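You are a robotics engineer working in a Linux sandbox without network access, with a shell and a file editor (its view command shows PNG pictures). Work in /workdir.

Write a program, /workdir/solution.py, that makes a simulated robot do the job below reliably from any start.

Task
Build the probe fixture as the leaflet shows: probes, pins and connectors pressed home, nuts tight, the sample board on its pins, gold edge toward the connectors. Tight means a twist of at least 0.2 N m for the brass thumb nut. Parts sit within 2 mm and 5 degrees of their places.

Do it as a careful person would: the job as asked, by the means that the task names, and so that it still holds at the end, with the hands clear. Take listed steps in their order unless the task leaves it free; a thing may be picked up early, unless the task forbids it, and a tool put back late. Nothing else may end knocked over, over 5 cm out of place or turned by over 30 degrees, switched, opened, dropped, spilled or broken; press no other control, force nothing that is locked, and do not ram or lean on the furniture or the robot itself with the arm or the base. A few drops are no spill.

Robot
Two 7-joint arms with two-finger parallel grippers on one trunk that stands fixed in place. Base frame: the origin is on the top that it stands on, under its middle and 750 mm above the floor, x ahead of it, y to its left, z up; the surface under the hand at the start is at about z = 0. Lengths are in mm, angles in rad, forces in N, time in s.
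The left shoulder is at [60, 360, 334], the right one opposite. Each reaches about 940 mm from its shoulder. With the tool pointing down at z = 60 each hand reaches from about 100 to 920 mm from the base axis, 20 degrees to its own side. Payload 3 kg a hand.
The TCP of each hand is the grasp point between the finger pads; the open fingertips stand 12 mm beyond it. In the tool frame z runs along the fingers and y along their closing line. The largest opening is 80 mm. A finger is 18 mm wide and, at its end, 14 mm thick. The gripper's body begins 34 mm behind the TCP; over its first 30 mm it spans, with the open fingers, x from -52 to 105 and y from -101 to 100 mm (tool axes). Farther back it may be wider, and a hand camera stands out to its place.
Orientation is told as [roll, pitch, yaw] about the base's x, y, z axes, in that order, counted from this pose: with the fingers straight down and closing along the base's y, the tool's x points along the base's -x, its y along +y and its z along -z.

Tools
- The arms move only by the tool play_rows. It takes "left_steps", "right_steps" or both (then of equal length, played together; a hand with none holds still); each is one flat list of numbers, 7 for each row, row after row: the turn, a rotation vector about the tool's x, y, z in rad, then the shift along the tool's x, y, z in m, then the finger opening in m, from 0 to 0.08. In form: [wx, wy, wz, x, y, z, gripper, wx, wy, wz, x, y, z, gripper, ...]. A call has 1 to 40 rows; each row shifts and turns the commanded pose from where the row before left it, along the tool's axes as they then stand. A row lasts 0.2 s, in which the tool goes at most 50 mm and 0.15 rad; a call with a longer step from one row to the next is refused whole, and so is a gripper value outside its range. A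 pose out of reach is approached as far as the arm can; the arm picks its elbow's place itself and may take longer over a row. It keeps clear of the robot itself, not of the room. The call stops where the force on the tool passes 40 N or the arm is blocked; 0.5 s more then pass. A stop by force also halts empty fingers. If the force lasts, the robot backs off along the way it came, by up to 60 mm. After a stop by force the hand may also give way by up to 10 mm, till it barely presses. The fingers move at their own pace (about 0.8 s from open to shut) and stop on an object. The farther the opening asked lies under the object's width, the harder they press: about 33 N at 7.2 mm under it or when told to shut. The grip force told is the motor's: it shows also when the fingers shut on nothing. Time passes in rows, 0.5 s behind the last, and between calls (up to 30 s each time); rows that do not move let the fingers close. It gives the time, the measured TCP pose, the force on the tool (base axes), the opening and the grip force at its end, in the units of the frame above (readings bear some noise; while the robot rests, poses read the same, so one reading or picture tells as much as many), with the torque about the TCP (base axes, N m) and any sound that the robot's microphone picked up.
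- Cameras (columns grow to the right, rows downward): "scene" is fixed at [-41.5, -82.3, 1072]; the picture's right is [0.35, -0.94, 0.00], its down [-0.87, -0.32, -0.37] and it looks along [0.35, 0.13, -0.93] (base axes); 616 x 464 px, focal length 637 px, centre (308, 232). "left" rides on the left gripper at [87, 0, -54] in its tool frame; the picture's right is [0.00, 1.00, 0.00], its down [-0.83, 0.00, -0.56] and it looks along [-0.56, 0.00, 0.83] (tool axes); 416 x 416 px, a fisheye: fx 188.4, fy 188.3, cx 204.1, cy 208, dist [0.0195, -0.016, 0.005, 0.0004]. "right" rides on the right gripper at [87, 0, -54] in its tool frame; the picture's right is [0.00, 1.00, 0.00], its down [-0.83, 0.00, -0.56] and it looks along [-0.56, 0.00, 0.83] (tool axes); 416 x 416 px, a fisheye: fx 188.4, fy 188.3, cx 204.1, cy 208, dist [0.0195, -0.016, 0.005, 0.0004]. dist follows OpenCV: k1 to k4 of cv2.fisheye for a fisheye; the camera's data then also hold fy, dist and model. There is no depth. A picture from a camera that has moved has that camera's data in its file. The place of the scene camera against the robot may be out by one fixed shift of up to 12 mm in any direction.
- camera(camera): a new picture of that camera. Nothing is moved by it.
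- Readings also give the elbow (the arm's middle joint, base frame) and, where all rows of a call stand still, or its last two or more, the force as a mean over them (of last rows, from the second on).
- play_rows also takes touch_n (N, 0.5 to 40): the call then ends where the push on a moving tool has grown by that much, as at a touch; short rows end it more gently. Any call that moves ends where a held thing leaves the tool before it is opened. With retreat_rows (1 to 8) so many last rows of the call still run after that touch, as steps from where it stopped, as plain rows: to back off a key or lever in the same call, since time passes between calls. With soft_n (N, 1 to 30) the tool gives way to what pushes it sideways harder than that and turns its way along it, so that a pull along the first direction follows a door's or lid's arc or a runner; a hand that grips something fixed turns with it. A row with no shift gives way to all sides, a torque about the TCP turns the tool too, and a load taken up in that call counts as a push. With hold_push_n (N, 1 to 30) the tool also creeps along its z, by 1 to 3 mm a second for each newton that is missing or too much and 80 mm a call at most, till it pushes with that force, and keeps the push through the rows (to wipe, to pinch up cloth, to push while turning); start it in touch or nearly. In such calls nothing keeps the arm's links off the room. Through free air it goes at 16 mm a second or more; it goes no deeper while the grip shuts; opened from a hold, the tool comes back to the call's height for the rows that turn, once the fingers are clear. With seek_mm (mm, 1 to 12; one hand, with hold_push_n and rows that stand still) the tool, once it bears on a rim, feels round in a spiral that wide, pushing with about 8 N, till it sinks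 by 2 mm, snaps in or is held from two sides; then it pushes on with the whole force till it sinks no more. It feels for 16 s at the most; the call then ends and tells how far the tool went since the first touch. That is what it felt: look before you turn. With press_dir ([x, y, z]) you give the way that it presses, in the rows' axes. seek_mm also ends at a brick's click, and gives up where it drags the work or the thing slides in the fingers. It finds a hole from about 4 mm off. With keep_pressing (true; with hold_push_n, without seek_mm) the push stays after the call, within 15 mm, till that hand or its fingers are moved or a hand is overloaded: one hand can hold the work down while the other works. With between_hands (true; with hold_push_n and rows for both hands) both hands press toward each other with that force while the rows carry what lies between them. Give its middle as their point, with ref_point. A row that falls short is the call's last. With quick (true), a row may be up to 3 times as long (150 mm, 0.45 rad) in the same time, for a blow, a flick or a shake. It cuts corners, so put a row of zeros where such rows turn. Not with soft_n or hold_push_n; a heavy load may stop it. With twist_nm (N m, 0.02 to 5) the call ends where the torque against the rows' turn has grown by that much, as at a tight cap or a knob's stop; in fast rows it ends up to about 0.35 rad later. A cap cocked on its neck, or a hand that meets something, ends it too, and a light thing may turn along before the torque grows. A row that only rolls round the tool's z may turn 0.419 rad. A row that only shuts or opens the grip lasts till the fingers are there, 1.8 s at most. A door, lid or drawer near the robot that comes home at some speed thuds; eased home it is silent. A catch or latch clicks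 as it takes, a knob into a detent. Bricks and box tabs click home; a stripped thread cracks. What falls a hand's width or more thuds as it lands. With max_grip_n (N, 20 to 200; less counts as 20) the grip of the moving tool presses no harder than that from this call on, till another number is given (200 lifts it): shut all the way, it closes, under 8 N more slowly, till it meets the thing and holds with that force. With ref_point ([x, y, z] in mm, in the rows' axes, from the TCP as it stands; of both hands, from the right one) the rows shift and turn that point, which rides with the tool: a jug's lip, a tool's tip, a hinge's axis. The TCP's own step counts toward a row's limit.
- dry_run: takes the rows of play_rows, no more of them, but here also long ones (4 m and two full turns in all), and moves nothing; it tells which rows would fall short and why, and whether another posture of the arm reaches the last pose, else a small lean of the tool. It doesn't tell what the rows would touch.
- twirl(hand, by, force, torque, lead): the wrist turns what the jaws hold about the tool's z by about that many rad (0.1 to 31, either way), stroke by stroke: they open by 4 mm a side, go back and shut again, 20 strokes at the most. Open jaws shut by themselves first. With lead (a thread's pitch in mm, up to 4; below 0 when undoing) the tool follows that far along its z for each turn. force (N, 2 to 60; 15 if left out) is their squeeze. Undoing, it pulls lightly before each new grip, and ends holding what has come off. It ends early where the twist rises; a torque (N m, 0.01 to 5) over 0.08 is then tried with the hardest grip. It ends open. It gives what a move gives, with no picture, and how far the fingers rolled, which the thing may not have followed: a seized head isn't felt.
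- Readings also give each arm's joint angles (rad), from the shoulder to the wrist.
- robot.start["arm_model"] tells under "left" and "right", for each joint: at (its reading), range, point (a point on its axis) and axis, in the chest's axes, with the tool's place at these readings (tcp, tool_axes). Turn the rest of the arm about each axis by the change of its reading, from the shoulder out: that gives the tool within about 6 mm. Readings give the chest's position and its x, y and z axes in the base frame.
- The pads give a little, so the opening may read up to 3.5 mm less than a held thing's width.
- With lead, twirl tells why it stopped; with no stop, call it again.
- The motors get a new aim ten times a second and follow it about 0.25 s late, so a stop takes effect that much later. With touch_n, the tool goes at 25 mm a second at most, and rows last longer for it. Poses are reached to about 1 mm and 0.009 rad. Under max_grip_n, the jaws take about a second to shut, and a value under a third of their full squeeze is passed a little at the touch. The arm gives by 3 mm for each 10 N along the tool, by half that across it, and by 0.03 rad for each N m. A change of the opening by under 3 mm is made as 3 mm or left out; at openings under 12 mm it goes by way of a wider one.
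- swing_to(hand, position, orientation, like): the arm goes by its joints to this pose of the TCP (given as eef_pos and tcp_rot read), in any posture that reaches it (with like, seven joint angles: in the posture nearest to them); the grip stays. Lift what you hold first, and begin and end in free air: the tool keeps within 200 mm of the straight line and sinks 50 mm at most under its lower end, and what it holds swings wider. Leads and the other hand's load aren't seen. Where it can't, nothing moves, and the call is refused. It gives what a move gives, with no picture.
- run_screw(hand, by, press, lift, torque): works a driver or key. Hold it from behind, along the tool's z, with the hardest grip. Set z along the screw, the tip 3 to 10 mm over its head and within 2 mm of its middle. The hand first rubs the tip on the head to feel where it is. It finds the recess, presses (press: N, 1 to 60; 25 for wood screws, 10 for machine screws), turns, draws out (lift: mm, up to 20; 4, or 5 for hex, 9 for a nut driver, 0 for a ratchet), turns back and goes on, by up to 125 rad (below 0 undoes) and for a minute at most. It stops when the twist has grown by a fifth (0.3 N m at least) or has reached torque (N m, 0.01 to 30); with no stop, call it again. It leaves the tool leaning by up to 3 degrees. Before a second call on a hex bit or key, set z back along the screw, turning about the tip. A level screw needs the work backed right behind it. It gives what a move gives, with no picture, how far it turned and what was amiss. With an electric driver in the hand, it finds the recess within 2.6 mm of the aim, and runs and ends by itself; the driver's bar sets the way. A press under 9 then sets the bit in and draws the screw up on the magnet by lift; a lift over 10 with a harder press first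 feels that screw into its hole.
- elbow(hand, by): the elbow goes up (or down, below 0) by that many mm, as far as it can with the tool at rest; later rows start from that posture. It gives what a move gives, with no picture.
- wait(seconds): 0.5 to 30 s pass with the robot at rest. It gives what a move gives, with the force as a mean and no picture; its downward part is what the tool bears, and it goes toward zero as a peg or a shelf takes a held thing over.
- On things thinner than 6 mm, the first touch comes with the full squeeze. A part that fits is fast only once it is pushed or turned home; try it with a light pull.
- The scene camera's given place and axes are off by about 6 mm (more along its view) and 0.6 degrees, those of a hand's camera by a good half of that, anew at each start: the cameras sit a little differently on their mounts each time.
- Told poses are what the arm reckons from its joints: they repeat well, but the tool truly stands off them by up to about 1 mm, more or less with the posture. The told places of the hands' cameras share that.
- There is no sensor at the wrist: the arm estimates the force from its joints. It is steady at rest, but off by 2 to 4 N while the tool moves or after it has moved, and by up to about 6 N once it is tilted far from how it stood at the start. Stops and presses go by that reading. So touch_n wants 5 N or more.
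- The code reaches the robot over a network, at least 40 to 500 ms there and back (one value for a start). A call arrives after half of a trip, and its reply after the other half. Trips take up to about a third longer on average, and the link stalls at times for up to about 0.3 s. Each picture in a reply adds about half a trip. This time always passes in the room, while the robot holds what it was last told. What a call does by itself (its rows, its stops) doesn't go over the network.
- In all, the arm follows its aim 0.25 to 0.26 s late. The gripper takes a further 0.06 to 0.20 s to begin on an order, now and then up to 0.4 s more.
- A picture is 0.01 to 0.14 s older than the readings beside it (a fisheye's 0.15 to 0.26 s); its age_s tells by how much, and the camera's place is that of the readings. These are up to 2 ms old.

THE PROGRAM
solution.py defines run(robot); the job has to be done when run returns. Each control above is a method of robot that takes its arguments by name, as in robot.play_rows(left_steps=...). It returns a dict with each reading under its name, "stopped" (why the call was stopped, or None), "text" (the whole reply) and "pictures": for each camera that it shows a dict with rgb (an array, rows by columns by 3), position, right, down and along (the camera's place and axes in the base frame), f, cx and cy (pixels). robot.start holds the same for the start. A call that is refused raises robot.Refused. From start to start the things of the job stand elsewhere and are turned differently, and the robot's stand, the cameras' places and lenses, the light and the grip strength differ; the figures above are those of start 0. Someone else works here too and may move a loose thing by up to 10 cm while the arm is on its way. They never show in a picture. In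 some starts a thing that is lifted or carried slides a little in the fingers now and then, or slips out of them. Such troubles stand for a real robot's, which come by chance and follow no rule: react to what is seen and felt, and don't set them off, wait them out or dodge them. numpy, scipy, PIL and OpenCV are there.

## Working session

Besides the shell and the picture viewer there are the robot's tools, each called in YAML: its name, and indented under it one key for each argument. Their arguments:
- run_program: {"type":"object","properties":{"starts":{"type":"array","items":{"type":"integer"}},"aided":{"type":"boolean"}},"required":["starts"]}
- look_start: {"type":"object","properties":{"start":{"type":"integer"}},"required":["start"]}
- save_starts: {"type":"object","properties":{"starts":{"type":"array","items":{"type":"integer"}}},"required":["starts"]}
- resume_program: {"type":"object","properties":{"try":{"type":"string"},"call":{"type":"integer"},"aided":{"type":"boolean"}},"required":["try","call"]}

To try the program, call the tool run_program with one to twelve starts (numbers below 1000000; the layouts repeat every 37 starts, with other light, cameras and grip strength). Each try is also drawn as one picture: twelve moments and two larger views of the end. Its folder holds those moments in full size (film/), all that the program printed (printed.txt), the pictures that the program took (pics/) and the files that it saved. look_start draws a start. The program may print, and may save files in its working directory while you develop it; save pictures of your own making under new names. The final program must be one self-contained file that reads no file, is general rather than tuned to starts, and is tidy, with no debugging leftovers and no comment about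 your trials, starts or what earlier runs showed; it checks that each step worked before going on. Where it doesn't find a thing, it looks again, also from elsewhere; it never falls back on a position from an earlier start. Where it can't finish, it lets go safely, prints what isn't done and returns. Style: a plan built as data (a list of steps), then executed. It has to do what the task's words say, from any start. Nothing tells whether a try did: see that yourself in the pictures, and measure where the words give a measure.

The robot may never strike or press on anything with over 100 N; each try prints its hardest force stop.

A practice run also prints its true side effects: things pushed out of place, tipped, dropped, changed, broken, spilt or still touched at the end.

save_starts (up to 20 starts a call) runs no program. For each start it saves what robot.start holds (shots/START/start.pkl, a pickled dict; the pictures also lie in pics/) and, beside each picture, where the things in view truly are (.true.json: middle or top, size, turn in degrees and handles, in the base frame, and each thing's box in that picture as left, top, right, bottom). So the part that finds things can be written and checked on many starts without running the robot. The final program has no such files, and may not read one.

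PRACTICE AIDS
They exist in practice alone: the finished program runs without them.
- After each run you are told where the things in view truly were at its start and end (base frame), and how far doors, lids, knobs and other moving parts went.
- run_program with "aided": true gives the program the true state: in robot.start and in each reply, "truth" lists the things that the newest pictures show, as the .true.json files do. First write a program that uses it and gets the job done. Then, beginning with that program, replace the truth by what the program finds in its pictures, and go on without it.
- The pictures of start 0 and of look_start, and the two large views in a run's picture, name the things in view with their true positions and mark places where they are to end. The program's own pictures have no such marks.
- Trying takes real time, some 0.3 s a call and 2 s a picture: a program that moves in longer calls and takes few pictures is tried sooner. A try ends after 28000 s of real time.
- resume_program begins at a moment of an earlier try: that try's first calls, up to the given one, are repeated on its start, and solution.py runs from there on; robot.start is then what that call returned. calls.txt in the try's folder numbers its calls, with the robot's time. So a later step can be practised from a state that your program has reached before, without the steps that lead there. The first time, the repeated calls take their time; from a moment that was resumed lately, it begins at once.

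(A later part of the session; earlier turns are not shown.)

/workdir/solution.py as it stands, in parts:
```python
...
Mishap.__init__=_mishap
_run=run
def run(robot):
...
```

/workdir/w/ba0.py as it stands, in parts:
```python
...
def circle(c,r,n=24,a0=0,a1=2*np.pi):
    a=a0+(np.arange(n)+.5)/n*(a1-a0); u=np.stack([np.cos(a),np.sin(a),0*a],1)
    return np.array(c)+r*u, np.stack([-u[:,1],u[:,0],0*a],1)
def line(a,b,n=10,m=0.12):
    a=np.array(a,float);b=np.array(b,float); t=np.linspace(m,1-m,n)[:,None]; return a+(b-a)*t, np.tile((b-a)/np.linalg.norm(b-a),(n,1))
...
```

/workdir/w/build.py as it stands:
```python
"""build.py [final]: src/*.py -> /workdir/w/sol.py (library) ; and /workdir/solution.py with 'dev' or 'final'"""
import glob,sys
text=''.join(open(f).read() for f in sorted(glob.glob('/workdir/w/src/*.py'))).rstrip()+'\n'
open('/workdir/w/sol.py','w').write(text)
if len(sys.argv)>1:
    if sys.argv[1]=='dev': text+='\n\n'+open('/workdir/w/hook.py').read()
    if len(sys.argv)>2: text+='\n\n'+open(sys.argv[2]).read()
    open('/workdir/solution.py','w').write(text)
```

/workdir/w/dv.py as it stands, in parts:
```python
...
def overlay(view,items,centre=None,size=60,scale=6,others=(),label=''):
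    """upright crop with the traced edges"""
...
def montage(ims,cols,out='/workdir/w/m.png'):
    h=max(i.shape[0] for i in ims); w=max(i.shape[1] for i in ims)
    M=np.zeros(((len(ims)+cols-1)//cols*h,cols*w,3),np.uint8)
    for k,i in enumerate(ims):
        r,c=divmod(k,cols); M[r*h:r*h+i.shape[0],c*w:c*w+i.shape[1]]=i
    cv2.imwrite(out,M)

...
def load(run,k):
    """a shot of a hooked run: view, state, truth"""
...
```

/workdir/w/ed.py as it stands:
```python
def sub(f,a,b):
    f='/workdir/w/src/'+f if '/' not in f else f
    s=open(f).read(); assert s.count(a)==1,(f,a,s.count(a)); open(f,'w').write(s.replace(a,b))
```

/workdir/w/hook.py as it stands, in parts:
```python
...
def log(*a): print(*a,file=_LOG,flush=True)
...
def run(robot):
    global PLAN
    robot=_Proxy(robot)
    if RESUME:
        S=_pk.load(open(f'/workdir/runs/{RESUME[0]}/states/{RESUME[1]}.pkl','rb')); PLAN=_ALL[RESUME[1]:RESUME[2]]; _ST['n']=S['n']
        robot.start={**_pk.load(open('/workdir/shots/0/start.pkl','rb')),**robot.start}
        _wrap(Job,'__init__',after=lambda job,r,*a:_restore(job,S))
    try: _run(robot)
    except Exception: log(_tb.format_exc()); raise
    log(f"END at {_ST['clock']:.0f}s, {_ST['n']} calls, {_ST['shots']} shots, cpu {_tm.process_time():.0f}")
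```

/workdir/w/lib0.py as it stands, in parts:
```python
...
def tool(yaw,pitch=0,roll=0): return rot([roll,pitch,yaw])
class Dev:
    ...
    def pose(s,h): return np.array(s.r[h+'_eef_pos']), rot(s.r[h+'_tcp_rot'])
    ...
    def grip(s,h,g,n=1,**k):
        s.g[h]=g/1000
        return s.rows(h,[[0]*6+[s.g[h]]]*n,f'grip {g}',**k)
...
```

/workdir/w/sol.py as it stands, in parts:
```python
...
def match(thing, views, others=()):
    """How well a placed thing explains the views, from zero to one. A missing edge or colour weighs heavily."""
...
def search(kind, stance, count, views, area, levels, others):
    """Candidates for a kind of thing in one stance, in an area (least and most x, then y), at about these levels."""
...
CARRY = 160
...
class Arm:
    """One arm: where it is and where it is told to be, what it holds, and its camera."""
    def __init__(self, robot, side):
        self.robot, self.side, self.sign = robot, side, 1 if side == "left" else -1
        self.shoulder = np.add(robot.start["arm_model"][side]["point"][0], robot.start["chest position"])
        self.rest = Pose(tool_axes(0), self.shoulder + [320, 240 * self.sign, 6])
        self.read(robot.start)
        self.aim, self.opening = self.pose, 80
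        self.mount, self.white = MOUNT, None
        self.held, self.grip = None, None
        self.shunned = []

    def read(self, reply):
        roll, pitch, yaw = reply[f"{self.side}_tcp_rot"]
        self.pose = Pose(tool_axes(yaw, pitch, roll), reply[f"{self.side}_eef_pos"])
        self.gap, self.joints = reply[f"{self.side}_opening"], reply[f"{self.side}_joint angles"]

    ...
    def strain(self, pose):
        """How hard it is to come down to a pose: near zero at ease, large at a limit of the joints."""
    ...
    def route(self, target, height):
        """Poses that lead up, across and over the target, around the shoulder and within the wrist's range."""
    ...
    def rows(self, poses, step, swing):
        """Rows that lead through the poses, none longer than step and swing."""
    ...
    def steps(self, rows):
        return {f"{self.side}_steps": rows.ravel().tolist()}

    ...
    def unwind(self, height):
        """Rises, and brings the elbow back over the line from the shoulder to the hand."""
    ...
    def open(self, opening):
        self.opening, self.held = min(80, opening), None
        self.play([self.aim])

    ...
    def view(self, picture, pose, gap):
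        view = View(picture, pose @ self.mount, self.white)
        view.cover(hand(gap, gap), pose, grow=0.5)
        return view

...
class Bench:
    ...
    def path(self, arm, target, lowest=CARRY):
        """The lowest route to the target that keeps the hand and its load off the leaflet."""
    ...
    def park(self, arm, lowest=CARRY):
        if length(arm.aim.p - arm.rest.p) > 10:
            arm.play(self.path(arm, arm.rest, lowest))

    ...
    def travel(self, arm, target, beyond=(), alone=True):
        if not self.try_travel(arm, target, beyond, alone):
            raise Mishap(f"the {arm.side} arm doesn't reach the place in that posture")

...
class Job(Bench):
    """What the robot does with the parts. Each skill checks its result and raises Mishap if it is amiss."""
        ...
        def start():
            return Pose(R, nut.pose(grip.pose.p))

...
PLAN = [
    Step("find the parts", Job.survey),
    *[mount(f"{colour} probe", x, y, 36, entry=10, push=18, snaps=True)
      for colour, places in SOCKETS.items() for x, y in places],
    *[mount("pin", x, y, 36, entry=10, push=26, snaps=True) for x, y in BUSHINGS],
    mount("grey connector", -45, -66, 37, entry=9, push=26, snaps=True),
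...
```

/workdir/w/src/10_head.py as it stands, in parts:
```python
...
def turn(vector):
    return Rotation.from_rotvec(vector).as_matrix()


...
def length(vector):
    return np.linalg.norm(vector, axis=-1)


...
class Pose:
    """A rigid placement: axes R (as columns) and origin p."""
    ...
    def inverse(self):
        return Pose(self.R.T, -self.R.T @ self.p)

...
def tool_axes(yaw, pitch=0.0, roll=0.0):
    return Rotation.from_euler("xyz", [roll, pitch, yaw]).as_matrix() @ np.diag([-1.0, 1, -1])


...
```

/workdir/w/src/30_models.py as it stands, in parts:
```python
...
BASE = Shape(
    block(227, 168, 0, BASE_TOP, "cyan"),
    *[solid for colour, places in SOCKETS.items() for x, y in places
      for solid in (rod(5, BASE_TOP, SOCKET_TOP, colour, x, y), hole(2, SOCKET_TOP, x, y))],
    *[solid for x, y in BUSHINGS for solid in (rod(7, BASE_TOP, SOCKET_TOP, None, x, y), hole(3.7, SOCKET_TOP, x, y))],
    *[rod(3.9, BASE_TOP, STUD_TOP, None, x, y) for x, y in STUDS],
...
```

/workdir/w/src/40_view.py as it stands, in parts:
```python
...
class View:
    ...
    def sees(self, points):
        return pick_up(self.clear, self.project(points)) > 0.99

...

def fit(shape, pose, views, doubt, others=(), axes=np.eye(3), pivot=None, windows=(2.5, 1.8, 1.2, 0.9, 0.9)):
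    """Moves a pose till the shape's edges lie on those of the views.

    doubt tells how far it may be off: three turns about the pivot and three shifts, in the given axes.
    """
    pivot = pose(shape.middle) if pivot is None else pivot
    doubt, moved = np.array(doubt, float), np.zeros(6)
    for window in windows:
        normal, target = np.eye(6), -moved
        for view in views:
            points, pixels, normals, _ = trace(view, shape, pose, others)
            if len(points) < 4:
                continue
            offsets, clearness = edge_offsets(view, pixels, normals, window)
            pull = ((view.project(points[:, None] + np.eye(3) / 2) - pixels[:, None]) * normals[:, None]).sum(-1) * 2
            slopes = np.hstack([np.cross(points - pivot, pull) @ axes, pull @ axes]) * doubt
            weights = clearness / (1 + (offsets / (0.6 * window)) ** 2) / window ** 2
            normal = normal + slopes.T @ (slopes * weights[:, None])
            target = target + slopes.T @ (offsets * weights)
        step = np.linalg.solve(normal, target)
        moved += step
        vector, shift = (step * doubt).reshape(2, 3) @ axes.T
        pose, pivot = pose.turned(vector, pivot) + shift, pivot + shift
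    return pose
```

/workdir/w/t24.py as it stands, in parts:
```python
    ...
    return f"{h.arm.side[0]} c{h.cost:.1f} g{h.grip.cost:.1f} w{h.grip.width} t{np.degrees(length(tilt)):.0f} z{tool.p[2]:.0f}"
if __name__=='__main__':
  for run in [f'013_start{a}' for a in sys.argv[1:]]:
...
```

```bash
cd /workdir/w; cat > e.py <<'EOF'
from ed import sub
sub('40_view.py','''def fit(shape, pose, views, doubt, others=(), axes=np.eye(3), pivot=None, windows=(2.5, 1.8, 1.2, 0.9, 0.9)):''','''def fit(shape, pose, views, doubt, others=(), axes=np.eye(3), pivot=None, reach=np.inf):''')
sub('40_view.py','''    for window in windows:''','''    for window in (2.5, 1.8, 1.2, 0.9, 0.9):''')
sub('40_view.py','''    doubt tells how far it may be off: three turns about the pivot and three shifts, in the given axes.
''','''    doubt tells how far it may be off: three turns about the pivot and three shifts, in the given axes.
    Edges count less and less beyond the reach from the pivot.
''')
sub('40_view.py','''/ (1 + (offsets / (0.6 * window)) ** 2) / window ** 2''','''/ (1 + (offsets / (0.6 * window)) ** 2) / window ** 2 / (1 + (length(points - pivot) / reach) ** 4)''')
EOF
python3 e.py; python3 build.py; cat > t30.py <<'EOF'
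from dv import *
import re
np.set_printoptions(precision=1,suppress=True,linewidth=220,sign=' ')
def pose_of(l):
    a=re.findall(r'\(([-\d.]+),([-\d.]+),([-\d.]+)\)',l); p=[float(x) for x in a[0]]; r=[float(x) for x in a[1]]; return Pose(tool_axes(r[2],r[1],r[0]),p)
E=[]
for run in sorted(glob.glob('/workdir/runs/017_*')):
    run=run.split('/')[-1]; L=open(f'/workdir/runs/{run}/log.txt').read().split('\n'); shots_=[]; tries=[]
    for l in L:
        m=re.match(r'== STEP (\d+)',l)
        if m: step=PLAN[int(m[1])]
        if l.startswith('WAY'): shots_=[]; tries=[]
        m=re.search(r'camera \w+ shot (\d+)',l)
        if m: shots_.append(int(m[1]))
        if 'touch_n' in l and 'STOP' in l and len(shots_)>2: tries.append((shots_[-1],shots_[-2],pose_of(l)))
        if 'heard: snap' in l and tries:
            end=pose_of(l); k,k0,touch=tries[0]
            s,s0=load(run,k),load(run,k0); nxt=load(run,k+1) ; grip=s.grip
            base=s.things[0]; oth=[t for t in s.things if t is not base]; seat=step.seat.p+10*Z
            lv=Pose(turn(base.pose.yaw*Z),base.pose.p*[1,1,0]); G=fit(BASE,lv,[s.view],[0,0,.02,2,2,.4],oth); G2=fit(BASE,lv,[s.view,s0.view],[0,0,.02,2,2,1],oth)
            foot=lambda T:(T@grip.pose.inverse())((0,0,7))
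            out=[]
            for B in (G,G2,fit(BASE,G,[s.view],[0,0,0,1,1,0],oth,pivot=G(seat),reach=14),fit(BASE,G2,[s.view],[0,0,0,1,1,0],oth,pivot=G(seat),reach=14),fit(BASE,G2,[s.view,s0.view],[0,0,0,1,1,1],oth,pivot=G(seat),reach=14)):
                out.append(((foot(end)-B(seat))@s.tool.R)[:2])
            t=((foot(touch)-G(seat))@s.tool.R)[:2]
            print(run[9:],step.part[:3],s.side[0],len(tries),*out,'touch-aim',t,'touch-end',((foot(touch)-foot(end))@s.tool.R)[:2],f'depth {touch.p[2]-end.p[2]:.1f} z {G.p[2]:.1f} {G2.p[2]:.1f} endz {foot(end)[2]-7:.1f}')
            if len(tries)==1: E.append(out+[t])
            tries=[]
E=np.array(E); np.set_printoptions(precision=2); print(E.mean(0),E.std(0))
EOF
OMP_NUM_THREADS=1 python3 t30.py
```

```text
0 red l 1 [-0.1  0.3] [-0.3  0.4] [ 0.1  0.5] [ 0.   0.5] [-0.5  0.5] touch-aim [-0.1  0.1] touch-end [-0.  -0.3] depth 6.2 z 0.4 0.4 endz 36.5
0 red l 1 [-0.2  0.1] [-0.3  0.2] [-0.   0.1] [-0.1  0.1] [-0.2  0.1] touch-aim [-0.1 -0. ] touch-end [ 0.1 -0.1] depth 7.7 z 0.3 0.4 endz 36.3
0 red l 1 [ 0.1  0.1] [ 0.   0.2] [ 0.1  0.2] [ 0.2  0.2] [-0.1  0.3] touch-aim [ 0.2  0.1] touch-end [ 0.2 -0. ] depth 9.4 z 0.2 0.1 endz 36.8
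0 blu r 1 [ 0.6 -0.5] [ 0.5 -0.3] [ 0.7 -0.5] [ 0.7 -0.5] [ 0.3 -0.3] touch-aim [ 0.  -0.1] touch-end [-0.6  0.4] depth 6.3 z -0.4 -0.6 endz 35.6
0 blu l 1 [ 0.7  0.3] [ 0.6  0.3] [ 0.9  0.4] [ 0.9  0.4] [ 0.4  0.4] touch-aim [ 0.7  0.4] touch-end [ 0.   0.1] depth 9.6 z 0.2 0.2 endz 38.2
0 blu l 1 [ 0.6 -0. ] [ 0.6  0.3] [ 1.1 -0. ] [ 1.2  0. ] [ 0.6  0.2] touch-aim [ 0.5 -0. ] touch-end [-0.2 -0. ] depth 7.5 z -0.3 -0.5 endz 37.2
0 pin l 1 [ 0.2  0.2] [ 0.2  0.3] [ 0.9  0.4] [ 0.9  0.4] [ 0.5  0.5] touch-aim [ 0.2  0.1] touch-end [-0.  -0.2] depth 5.8 z -0.1 -0.2 endz 35.7
1 red r 2 [ 0.5 -0.1] [ 0.2 -0. ] [ 1.  -0.1] [ 1.  -0.1] [ 0.1 -0.1] touch-aim [-0.6 -0.4] touch-end [-1.1 -0.2] depth 11.6 z 0.2 0.1 endz 33.4
1 red l 1 [ 0.1 -0. ] [ 0.1 -0. ] [ 0.6  0.1] [ 0.6  0.1] [ 0.3  0.1] touch-aim [ 0.3 -0.1] touch-end [ 0.2 -0.1] depth 12.7 z -0.3 -0.3 endz 32.7
1 red l 2 [ 1.  -0.4] [ 1.  -0.3] [ 1.2 -0.2] [ 1.3 -0.2] [ 1.1 -0.2] touch-aim [-0.6 -0.2] touch-end [-1.6  0.2] depth 12.1 z -0.2 -0.2 endz 32.3
1 blu r 1 [-1.1  0.1] [-1.2  0.2] [-1.   0.1] [-1.1  0.1] [-1.2  0.2] touch-aim [-0.1  0.2] touch-end [ 1.   0.1] depth 11.5 z -0.1 -0.1 endz 34.2
1 blu r 1 [-0.2 -0.1] [-0.5 -0. ] [ 0.1 -0.2] [ 0.  -0.2] [-0.6 -0.1] touch-aim [ 0.1  0. ] touch-end [ 0.3  0.1] depth 10.0 z 0.4 0.3 endz 32.4
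1 blu r 3 [-0.2  0.2] [-0.2  0.2] [ 0.1  0.2] [ 0.1  0.2] [ 0.   0.2] touch-aim [-0.1 -0. ] touch-end [ 0.1 -0.2] depth 15.2 z -0.3 -0.3 endz 31.4
24 red r 1 [-0.2  0. ] [-0.3  0.2] [ 0.1  0.1] [ 0.1  0.1] [-0.2  0.3] touch-aim [ 0.1  0.1] touch-end [ 0.3  0.1] depth 8.3 z 0.3 0.3 endz 34.8
24 red l 1 [-0.4  0.4] [-0.5  0.7] [-0.3  0.3] [-0.4  0.3] [-0.3  0.5] touch-aim [ 0.1  0.2] touch-end [ 0.5 -0.2] depth 8.0 z 0.5 0.6 endz 37.5
24 red l 1 [ 0.1  0.4] [ 0.1  0.6] [ 0.2  0.2] [ 0.1  0.3] [ 0.3  0.4] touch-aim [ 0.4  0.5] touch-end [ 0.3  0.2] depth 8.5 z 0.5 0.6 endz 35.8
24 blu l 1 [ 0.2  0.2] [ 0.2  0.4] [ 0.7  0.2] [ 0.6  0.2] [ 0.4  0.4] touch-aim [-0.1  0.2] touch-end [-0.3 -0.1] depth 7.7 z -0.2 -0.2 endz 36.5
24 blu r 1 [-0.2  0.1] [-0.3  0.4] [ 0.2  0.1] [ 0.2  0.2] [-0.4  0.4] touch-aim [ 0.3 -0.1] touch-end [ 0.5 -0.2] depth 9.3 z 0.0 0.0 endz 35.1
24 blu l 1 [ 0.1 -0. ] [ 0.1  0.3] [ 0.3  0.1] [ 0.3  0.1] [-0.1  0.4] touch-aim [-0.1 -0.2] touch-end [-0.2 -0.1] depth 7.6 z 0.2 0.1 endz 36.5
24 pin l 1 [ 1.1  0.1] [ 1.   0.4] [ 2.2  0.1] [ 2.1  0.1] [ 1.3  0.3] touch-aim [-1.4  0.1] touch-end [-2.5 -0. ] depth 6.4 z -0.3 -0.3 endz 39.0
24 pin l 1 [-0.5 -0.1] [-0.6  0.1] [-0.5 -0.2] [-0.5 -0.2] [-0.7  0. ] touch-aim [ 0.4  0.3] touch-end [ 0.9  0.4] depth 6.0 z 0.1 -0.1 endz 36.0
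26 red l 1 [ 0.5  0.3] [ 0.4  0.3] [ 0.5  0.3] [ 0.5  0.3] [ 0.3  0.3] touch-aim [-0.7  0.1] touch-end [-1.2 -0.1] depth 10.6 z 0.4 0.4 endz 35.7
26 red l 1 [ 1.   0.2] [ 0.9  0.2] [ 1.3  0.1] [ 1.2  0.1] [ 0.9  0.2] touch-aim [-1.4  0.3] touch-end [-2.5  0.1] depth 9.4 z 0.4 0.5 endz 36.9
26 red r 1 [-2.1 -0.1] [-2.1 -0. ] [-2.1  0.1] [-2.1  0.1] [-2.1  0.2] touch-aim [ 2.9  0.3] touch-end [ 5.   0.4] depth 9.8 z 0.2 0.2 endz 36.0
9 red r 1 [ 0.1 -0.1] [-0.1  0. ] [ 0.4 -0.1] [ 0.4 -0.1] [-0.1 -0. ] touch-aim [-0.2  0. ] touch-end [-0.3  0.1] depth 11.8 z 0.0 0.0 endz 33.5
9 red l 1 [-0.5  0.1] [-0.4  0.2] [-0.2  0.2] [-0.1  0.2] [-0.3  0.3] touch-aim [ 0. -0.] touch-end [ 0.5 -0.1] depth 10.3 z -0.2 -0.2 endz 34.5
9 red l 1 [-0.9  0. ] [-0.8  0.1] [-0.7  0.1] [-0.7  0.1] [-0.7  0.2] touch-aim [-0.5 -0.1] touch-end [ 0.5 -0.2] depth 7.5 z 0.0 -0.0 endz 35.3
9 blu l 1 [ 0.   0.2] [ 0.1  0.3] [ 0.3  0.3] [ 0.4  0.3] [ 0.4  0.5] touch-aim [-0.2  0.2] touch-end [-0.2  0. ] depth 8.7 z -0.1 -0.1 endz 36.9
9 blu l 1 [-0.6  0.2] [-0.4  0.3] [-0.5  0.3] [-0.5  0.3] [-0.3  0.4] touch-aim [-0.4  0. ] touch-end [ 0.2 -0.2] depth 9.2 z 0.5 0.5 endz 34.5
9 blu l 1 [-0.6 -0.1] [-0.4  0. ] [-0.3 -0. ] [-0.2  0. ] [-0.2  0.1] touch-aim [-1.2 -0. ] touch-end [-0.6  0. ] depth 7.6 z -0.2 -0.3 endz 36.4
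[[-0.07  0.09]
 [-0.13  0.23]
 [ 0.19  0.13]
 [ 0.18  0.14]
 [-0.08  0.25]
 [-0.    0.09]] [[ 0.65  0.19]
 [ 0.64  0.21]
 [ 0.79  0.21]
 [ 0.79  0.21]
 [ 0.67  0.21]
 [ 0.77  0.17]]
```

```bash
cd /workdir/w; cat > t31.py <<'EOF'
from dv import *
ims=[]
for run,k in (('017_start0',0),('017_start0',7),('017_start26',0),('017_start26',7)):
    s=load(run,k); ims.append(overlay(s.view.bare,[],None,scale=1.08,label=f'{run} {k}'))
montage(ims,4,'/workdir/w/m2.png')
ims=[]
for run in ('017_start0','017_start1','017_start9'):
  n=0
  for k in range(50,len(glob.glob(f'/workdir/runs/{run}/shots/*'))):
    s=load(run,k)
    for t in s.truth:
        if t['name']=='locating pin' and t['centre'][2]<15 and length(s.view.eye.p-t['centre'])<185 and s.view.sees(np.array(t['centre'],float)) and n<6 and k%2:
            ims.append(overlay(s.view,[],t['centre'],size=42,scale=3.5,label=f"{run[9:]} {k} y{t['yaw']} t{t['tilt']}")); n+=1
montage(ims,6)
EOF
python3 t31.py
```

```text
(no output)
```

View /workdir/w/m.png

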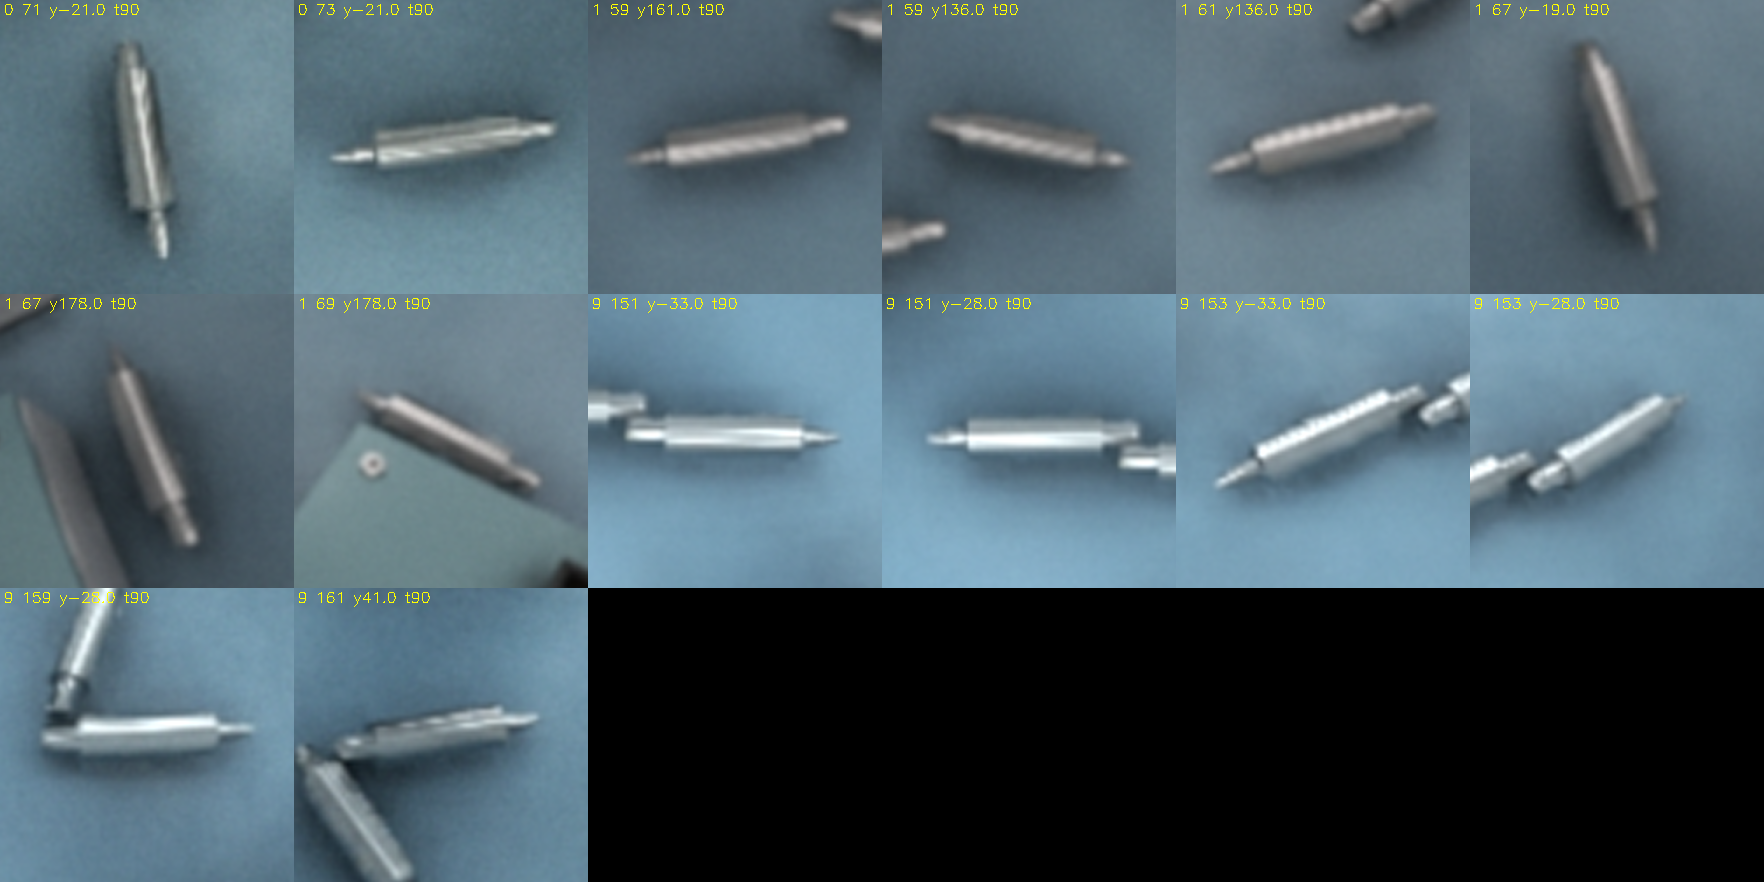

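View /workdir/w/m2.png

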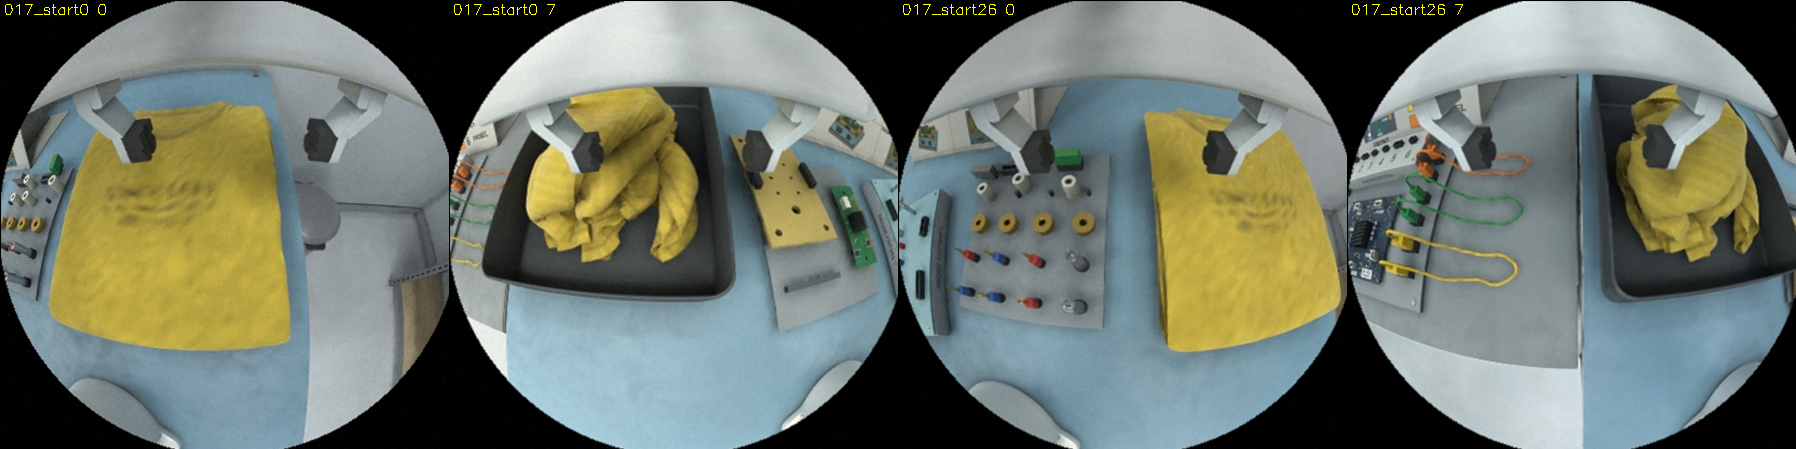

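```bash
cd /workdir/w; cat > e.py <<'EOF'
from ed import sub
sub('60_arm.py','[320, 240 * self.sign, 6]','[200, 380 * self.sign, 6]')
EOF
python3 e.py; cat > x1.py <<'EOF'
def run(robot):
    import pickle
    job=Job(robot); rng=np.random.default_rng(int(abs(robot.start['left_eef_pos'][0]*1000+robot.start['right_eef_pos'][1]*77))+int(robot.start['pictures']['scene']['rgb'].sum())); out=[]
    for arm in job.arms: job.park(arm,340)
    for arm in job.arms:
        job.travel(arm,Pose(tool_axes(-arm.sign*1.2),(330,-arm.sign*20,220))); arm.unwind(220)
        n=0
        while n<130:
            p=np.array([rng.uniform(100,470),-arm.sign*rng.uniform(-250,520),rng.choice([15,40,70,100])])
            if rng.random()<.4: p[0]=rng.uniform(100,260)
            t=rng.choice([0,0,.26,.52,.78]); a=rng.uniform(0,7); x,y,_=p-arm.shoulder
            T=Pose(turn(t*np.array([np.cos(a),np.sin(a),0]))@tool_axes(np.arctan2(y,x)-arm.sign*np.pi/4+rng.uniform(-2.4,2.4)),p)
            if arm.strain(T)>15: continue
            n+=1; path=[*arm.route(T,CARRY),T]; r=robot.dry_run(**arm.steps(arm.rows(path[:-1][::1+len(path)//12]+path[-2:],200,1.5)))
            out.append((arm.side,T.R,T.p,arm.strain(T),r['text']))
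        job.park(arm)
    pickle.dump(out,open('dry.pkl','wb'))
EOF
python3 build.py dev x1.py; sed -i 's/^_run=run$/_run=run/' ../solution.py; python3 - <<'EOF'
s=open('/workdir/w/sol.py').read()+'\n\n'+open('/workdir/w/x1.py').read(); open('/workdir/solution.py','w').write(s)
EOF
```

```text
(no output)
```

run_program:
  starts: [1,2,4,11]
  aided: true

```text
start 1: the program ran to its end; ended at 83 s after 276 calls; force stops 0; side effects: none; picture: runs/018_start1/film.png
truly, at the start (base frame, mm): fixture base middle [315.0, 165.0, 40.0], turned -90.0 degrees; white spacer middle [379.0, -24.0, 22.0], turned -84.0 degrees; white spacer middle [343.0, -62.0, 22.0], turned -163.0 degrees; white spacer middle [381.0, -110.0, 22.0], turned -90.0 degrees; white spacer middle [381.0, -160.0, 22.0], turned -90.0 degrees; guide plate middle [212.0, 491.0, 24.0], turned 11.0 degrees; green sample board middle [294.0, 349.0, 28.0], turned -3.0 degrees; red probe middle [243.0, -110.0, 32.0], turned -90.0 degrees; blue probe middle [243.0, -10.0, 32.0], turned -90.0 degrees; red probe middle [289.0, -110.0, 32.0], turned -90.0 degrees; blue probe middle [243.0, -60.0, 32.0], turned -90.0 degrees; blue probe middle [289.0, -60.0, 32.0], turned -90.0 degrees; red probe middle [289.0, -10.0, 32.0], turned -90.0 degrees; locating pin middle [243.0, -160.0, 38.0], turned -90.0 degrees; locating pin middle [289.0, -160.0, 38.0], turned -90.0 degrees; grey connector middle [427.0, -40.0, 25.0], turned -90.0 degrees
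truly, at the end (base frame, mm): fixture base middle [315.0, 165.0, 40.0], turned -90.0 degrees; white spacer middle [379.0, -24.0, 22.0], turned -84.0 degrees; white spacer middle [343.0, -62.0, 22.0], turned -163.0 degrees; white spacer middle [381.0, -110.0, 22.0], turned -90.0 degrees; white spacer middle [381.0, -160.0, 22.0], turned -90.0 degrees; guide plate middle [212.0, 491.0, 24.0], turned 11.0 degrees; green sample board middle [294.0, 349.0, 28.0], turned -3.0 degrees; red probe middle [243.0, -110.0, 32.0], turned -90.0 degrees; blue probe middle [243.0, -10.0, 32.0], turned -90.0 degrees; red probe middle [289.0, -110.0, 32.0], turned -90.0 degrees; blue probe middle [243.0, -60.0, 32.0], turned -90.0 degrees; blue probe middle [289.0, -60.0, 32.0], turned -90.0 degrees; red probe middle [289.0, -10.0, 32.0], turned -90.0 degrees; locating pin middle [243.0, -160.0, 38.0], turned -90.0 degrees; locating pin middle [289.0, -160.0, 38.0], turned -90.0 degrees; grey connector middle [427.0, -40.0, 25.0], turned -90.0 degrees

start 2: the program ran to its end; ended at 71 s after 276 calls; force stops 0; side effects: none; picture: runs/018_start2/film.png
truly, at the start (base frame, mm): fixture base middle [315.0, 165.0, 40.0], turned -90.0 degrees; white spacer middle [372.0, -26.0, 22.0], turned -5.0 degrees; white spacer middle [378.0, -95.0, 22.0], turned -71.0 degrees; white spacer middle [381.0, 7.0, 22.0], turned 108.0 degrees; white spacer middle [405.0, -174.0, 22.0], turned 26.0 degrees; guide plate middle [252.0, 497.0, 27.0], turned 171.0 degrees; green sample board middle [298.0, 360.0, 28.0], turned 3.0 degrees; red probe middle [243.0, -110.0, 32.0], turned -90.0 degrees; blue probe middle [243.0, -10.0, 32.0], turned -90.0 degrees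; red probe middle [289.0, -110.0, 32.0], turned -90.0 degrees; blue probe middle [243.0, -60.0, 32.0], turned -90.0 degrees; blue probe middle [289.0, -60.0, 32.0], turned -90.0 degrees; red probe middle [289.0, -10.0, 32.0], turned -90.0 degrees; locating pin middle [243.0, -160.0, 38.0], turned -90.0 degrees; locating pin middle [289.0, -160.0, 38.0], turned -90.0 degrees; grey connector middle [405.0, 5.0, 14.0], turned -109.0 degrees
truly, at the end (base frame, mm): fixture base middle [315.0, 165.0, 40.0], turned -90.0 degrees; white spacer middle [372.0, -26.0, 22.0], turned -5.0 degrees; white spacer middle [378.0, -95.0, 22.0], turned -71.0 degrees; white spacer middle [381.0, 7.0, 22.0], turned 108.0 degrees; white spacer middle [405.0, -174.0, 22.0], turned 26.0 degrees; guide plate middle [252.0, 497.0, 27.0], turned 171.0 degrees; green sample board middle [298.0, 360.0, 28.0], turned 3.0 degrees; red probe middle [243.0, -110.0, 32.0], turned -90.0 degrees; blue probe middle [243.0, -10.0, 32.0], turned -90.0 degrees; red probe middle [289.0, -110.0, 32.0], turned -90.0 degrees; blue probe middle [243.0, -60.0, 32.0], turned -90.0 degrees; blue probe middle [289.0, -60.0, 32.0], turned -90.0 degrees; red probe middle [289.0, -10.0, 32.0], turned -90.0 degrees; locating pin middle [243.0, -160.0, 38.0], turned -90.0 degrees; locating pin middle [289.0, -160.0, 38.0], turned -90.0 degrees; grey connector middle [405.0, 5.0, 14.0], turned -109.0 degrees

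start 4: the program ran to its end; ended at 145 s after 276 calls; force stops 0; side effects: none; picture: runs/018_start4/film.png
truly, at the start (base frame, mm): fixture base middle [264.0, 196.0, 40.0], turned 178.0 degrees; white spacer middle [382.0, 6.0, 22.0], turned -17.0 degrees; white spacer middle [381.0, -60.0, 22.0], turned -90.0 degrees; white spacer middle [381.0, -110.0, 22.0], turned -90.0 degrees; white spacer middle [381.0, -160.0, 22.0], turned -90.0 degrees; guide plate middle [300.0, 492.0, 27.0], turned -13.0 degrees; green sample board middle [319.0, 351.0, 28.0], turned -3.0 degrees; red probe middle [243.0, -110.0, 32.0], turned -90.0 degrees; blue probe middle [243.0, -10.0, 32.0], turned -90.0 degrees; red probe middle [289.0, -110.0, 32.0], turned -90.0 degrees; blue probe middle [243.0, -60.0, 32.0], turned -90.0 degrees; blue probe middle [289.0, -60.0, 32.0], turned -90.0 degrees; red probe middle [289.0, -10.0, 32.0], turned -90.0 degrees; locating pin middle [243.0, -160.0, 38.0], turned -90.0 degrees; locating pin middle [289.0, -160.0, 38.0], turned -90.0 degrees; grey connector middle [427.0, -40.0, 25.0], turned -90.0 degrees
truly, at the end (base frame, mm): fixture base middle [264.0, 196.0, 40.0], turned 178.0 degrees; white spacer middle [382.0, 6.0, 22.0], turned -17.0 degrees; white spacer middle [381.0, -60.0, 22.0], turned -90.0 degrees; white spacer middle [381.0, -110.0, 22.0], turned -90.0 degrees; white spacer middle [381.0, -160.0, 22.0], turned -90.0 degrees; guide plate middle [300.0, 492.0, 27.0], turned -13.0 degrees; green sample board middle [319.0, 351.0, 28.0], turned -3.0 degrees; red probe middle [243.0, -110.0, 32.0], turned -90.0 degrees; blue probe middle [243.0, -10.0, 32.0], turned -90.0 degrees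; red probe middle [289.0, -110.0, 32.0], turned -90.0 degrees; blue probe middle [243.0, -60.0, 32.0], turned -90.0 degrees; blue probe middle [289.0, -60.0, 32.0], turned -90.0 degrees; red probe middle [289.0, -10.0, 32.0], turned -90.0 degrees; locating pin middle [243.0, -160.0, 38.0], turned -90.0 degrees; locating pin middle [289.0, -160.0, 38.0], turned -90.0 degrees; grey connector middle [427.0, -40.0, 25.0], turned -90.0 degrees

start 11: the program ran to its end; ended at 111 s after 276 calls; force stops 0; side effects: none; picture: runs/018_start11/film.png
truly, at the start (base frame, mm): fixture base middle [276.0, 165.0, 40.0], turned -100.0 degrees; white spacer middle [373.0, -49.0, 22.0], turned 128.0 degrees; white spacer middle [432.0, -165.0, 22.0], turned 63.0 degrees; white spacer middle [409.0, -123.0, 22.0], turned 67.0 degrees; white spacer middle [447.0, -94.0, 22.0], turned 177.0 degrees; guide plate middle [332.0, 485.0, 27.0], turned -4.0 degrees; green sample board middle [324.0, 374.0, 28.0], turned -4.0 degrees; red probe middle [243.0, -110.0, 32.0], turned -90.0 degrees; blue probe middle [243.0, -10.0, 32.0], turned -90.0 degrees; red probe middle [289.0, -110.0, 32.0], turned -90.0 degrees; blue probe middle [243.0, -60.0, 32.0], turned -90.0 degrees; blue probe middle [289.0, -60.0, 32.0], turned -90.0 degrees; red probe middle [289.0, -10.0, 32.0], turned -90.0 degrees; locating pin middle [243.0, -160.0, 38.0], turned -90.0 degrees; locating pin middle [289.0, -160.0, 38.0], turned -90.0 degrees; grey connector middle [427.0, -40.0, 25.0], turned -90.0 degrees
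truly, at the end (base frame, mm): fixture base middle [276.0, 165.0, 40.0], turned -100.0 degrees; white spacer middle [373.0, -49.0, 22.0], turned 128.0 degrees; white spacer middle [432.0, -165.0, 22.0], turned 63.0 degrees; white spacer middle [409.0, -123.0, 22.0], turned 67.0 degrees; white spacer middle [447.0, -94.0, 22.0], turned 177.0 degrees; guide plate middle [332.0, 485.0, 27.0], turned -4.0 degrees; green sample board middle [324.0, 374.0, 28.0], turned -4.0 degrees; red probe middle [243.0, -110.0, 32.0], turned -90.0 degrees; blue probe middle [243.0, -10.0, 32.0], turned -90.0 degrees; red probe middle [289.0, -110.0, 32.0], turned -90.0 degrees; blue probe middle [243.0, -60.0, 32.0], turned -90.0 degrees; blue probe middle [289.0, -60.0, 32.0], turned -90.0 degrees; red probe middle [289.0, -10.0, 32.0], turned -90.0 degrees; locating pin middle [243.0, -160.0, 38.0], turned -90.0 degrees; locating pin middle [289.0, -160.0, 38.0], turned -90.0 degrees; grey connector middle [427.0, -40.0, 25.0], turned -90.0 degrees
```

```bash
cd /workdir/w; cat > t32.py <<'EOF'
from dv import *
import re,collections,types
import matplotlib; matplotlib.use('Agg'); import matplotlib.pyplot as plt
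D=[d for f in glob.glob('/workdir/runs/018_*/dry.pkl') for d in pickle.load(open(f,'rb'))]
why=[(re.search(r'\(row \d+: ([^;]*)',d[4]) or [0,'ok'])[1][:34] for d in D]
print(collections.Counter(why))
st=pickle.load(open('/workdir/shots/0/start.pkl','rb')); A={h:Arm(types.SimpleNamespace(start=st),h) for h in('left','right')}
fig,ax=plt.subplots(1,2,figsize=(17,7)); names=sorted(set(why))
for k,n in enumerate(names):
    I=[i for i in range(len(D)) if why[i]==n]
    for a,back in zip(ax,(70,207)):
        P=np.array([(D[i][2]-back*D[i][1][:,2])*[1,-A[D[i][0]].sign,1] for i in I]); a.scatter(P[:,1],P[:,0],s=6 if n=='ok' else 22,label=n,c='lightgray' if n=='ok' else None); a.set_aspect(1); a.grid(True)
ax[0].legend(fontsize=7); plt.tight_layout(); plt.savefig('m.png',dpi=90)
for n in names:
    s=np.array([D[i][3] for i in range(len(D)) if why[i]==n]); print(n,np.histogram(s,[0,.5,1,2,4,8,16])[0])
EOF
python3 t32.py
```

```text
Traceback (most recent call last):
  File "/workdir/w/t32.py", line 3, in <module>
    import matplotlib; matplotlib.use('Agg'); import matplotlib.pyplot as plt
    ^^^^^^^^^^^^^^^^^
ModuleNotFoundError: No module named 'matplotlib'
```

View /workdir/w/m.png

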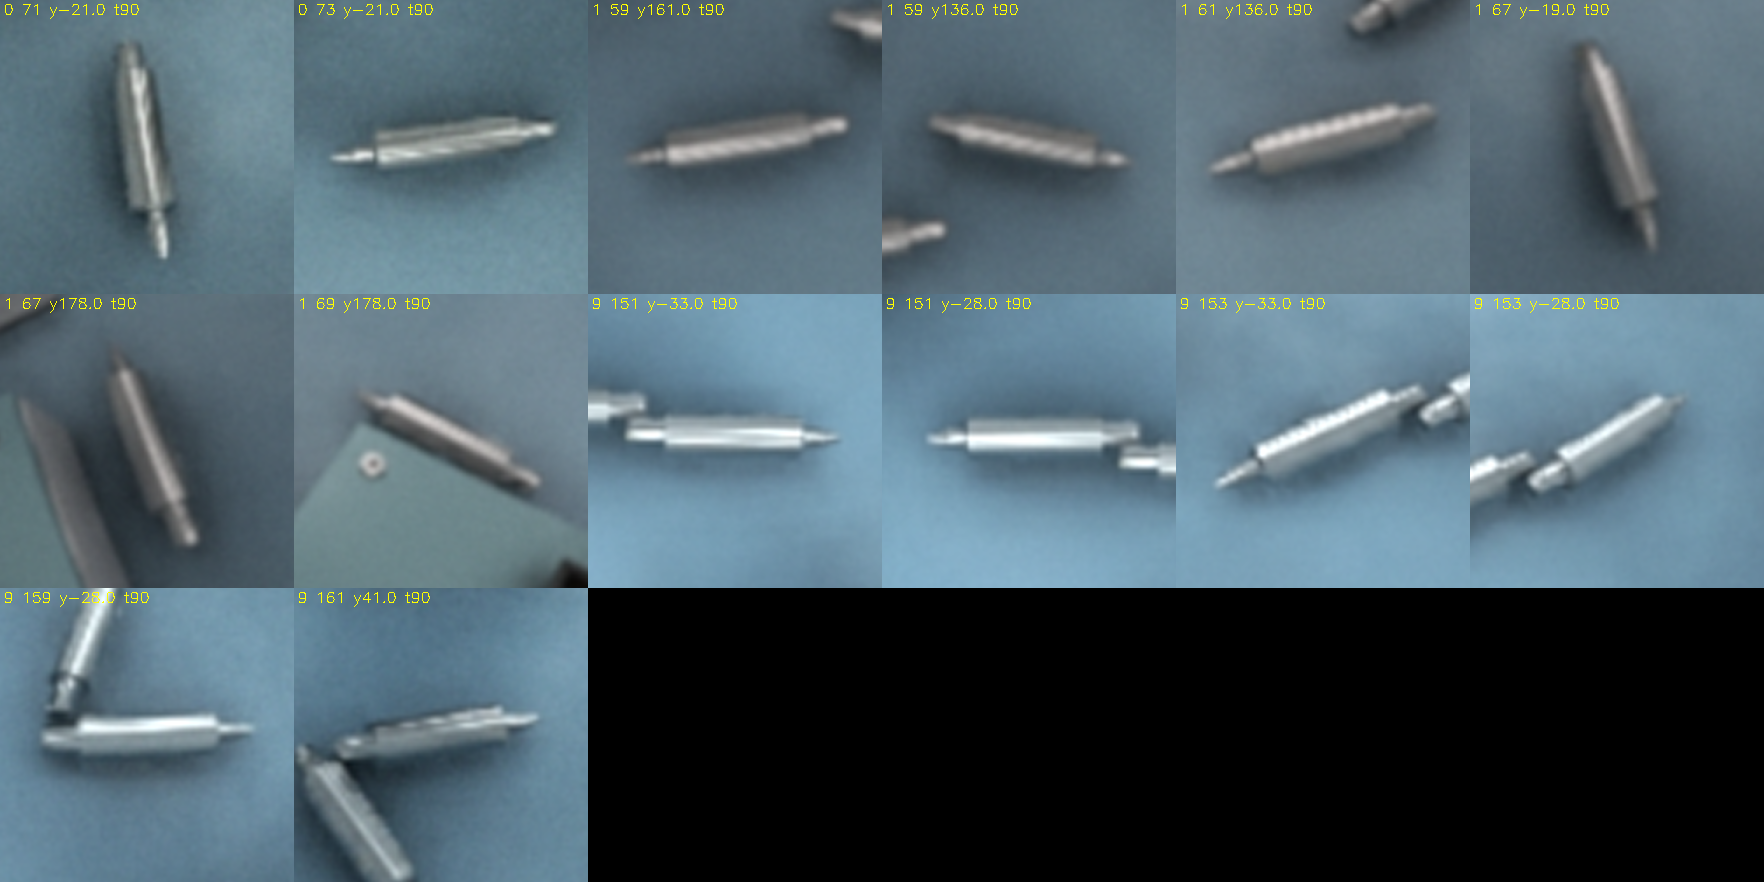

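```bash
cd /workdir/w; cat > t32.py <<'EOF'
from dv import *
import re,collections,types
D=[d for f in glob.glob('/workdir/runs/018_*/dry.pkl') for d in pickle.load(open(f,'rb'))]
why=[(re.search(r'\(row \d+: ([^;]*)',d[4]) or [0,'ok'])[1][:34] for d in D]
st=pickle.load(open('/workdir/shots/0/start.pkl','rb')); A={h:Arm(types.SimpleNamespace(start=st),h) for h in('left','right')}
if __name__=='__main__':
  names=sorted(set(why),key=lambda n:-why.count(n)); C=[(200,200,200),(0,0,255),(255,0,0),(0,160,0),(255,0,255),(0,200,255),(0,0,0),(255,255,0),(90,90,160)]
  im=np.full((620,1000,3),255,np.uint8); px=lambda p:(int(400+p[1]),int(590-p[0]))
  for v in range(-400,601,100): cv2.line(im,px((0,v)),px((600,v)),(225,225,225)); cv2.line(im,px((v,-400)),px((v,600)),(225,225,225))
  for c in((0,0),(60,360),(60,-360)): cv2.circle(im,px(c),12,(0,0,0),2)
  for k,n in enumerate(names):
    I=[i for i in range(len(D)) if why[i]==n]
    for i in I: cv2.circle(im,px((D[i][2]-207*D[i][1][:,2])*[1,-A[D[i][0]].sign,1]),2 if k==0 else 4,C[k],-1)
    cv2.putText(im,n,(10,15+16*k),0,.5,C[k],1); print(n,np.histogram([D[i][3] for i in I],[0,.5,1,2,4,8,16])[0])
  cv2.imwrite('m.png',im)
EOF
python3 t32.py
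```

```text
ok [534  82  58  61  32  13]
the arm would meet the other arm [117  25  17  24  12   5]
the arm would meet the robot's bod [36  7  3  5  1  1]
joint 4 at its end (1 is at the sh [0 0 0 2 1 0]
joint 1, 4 at its end (1 is at the [0 0 0 0 1 0]
joint 1 at its end (1 is at the sh [0 0 0 1 0 0]
joint 6 at its end (1 is at the sh [0 1 0 0 0 0]
joint 7 at its end (1 is at the sh [0 0 0 0 1 0]
```

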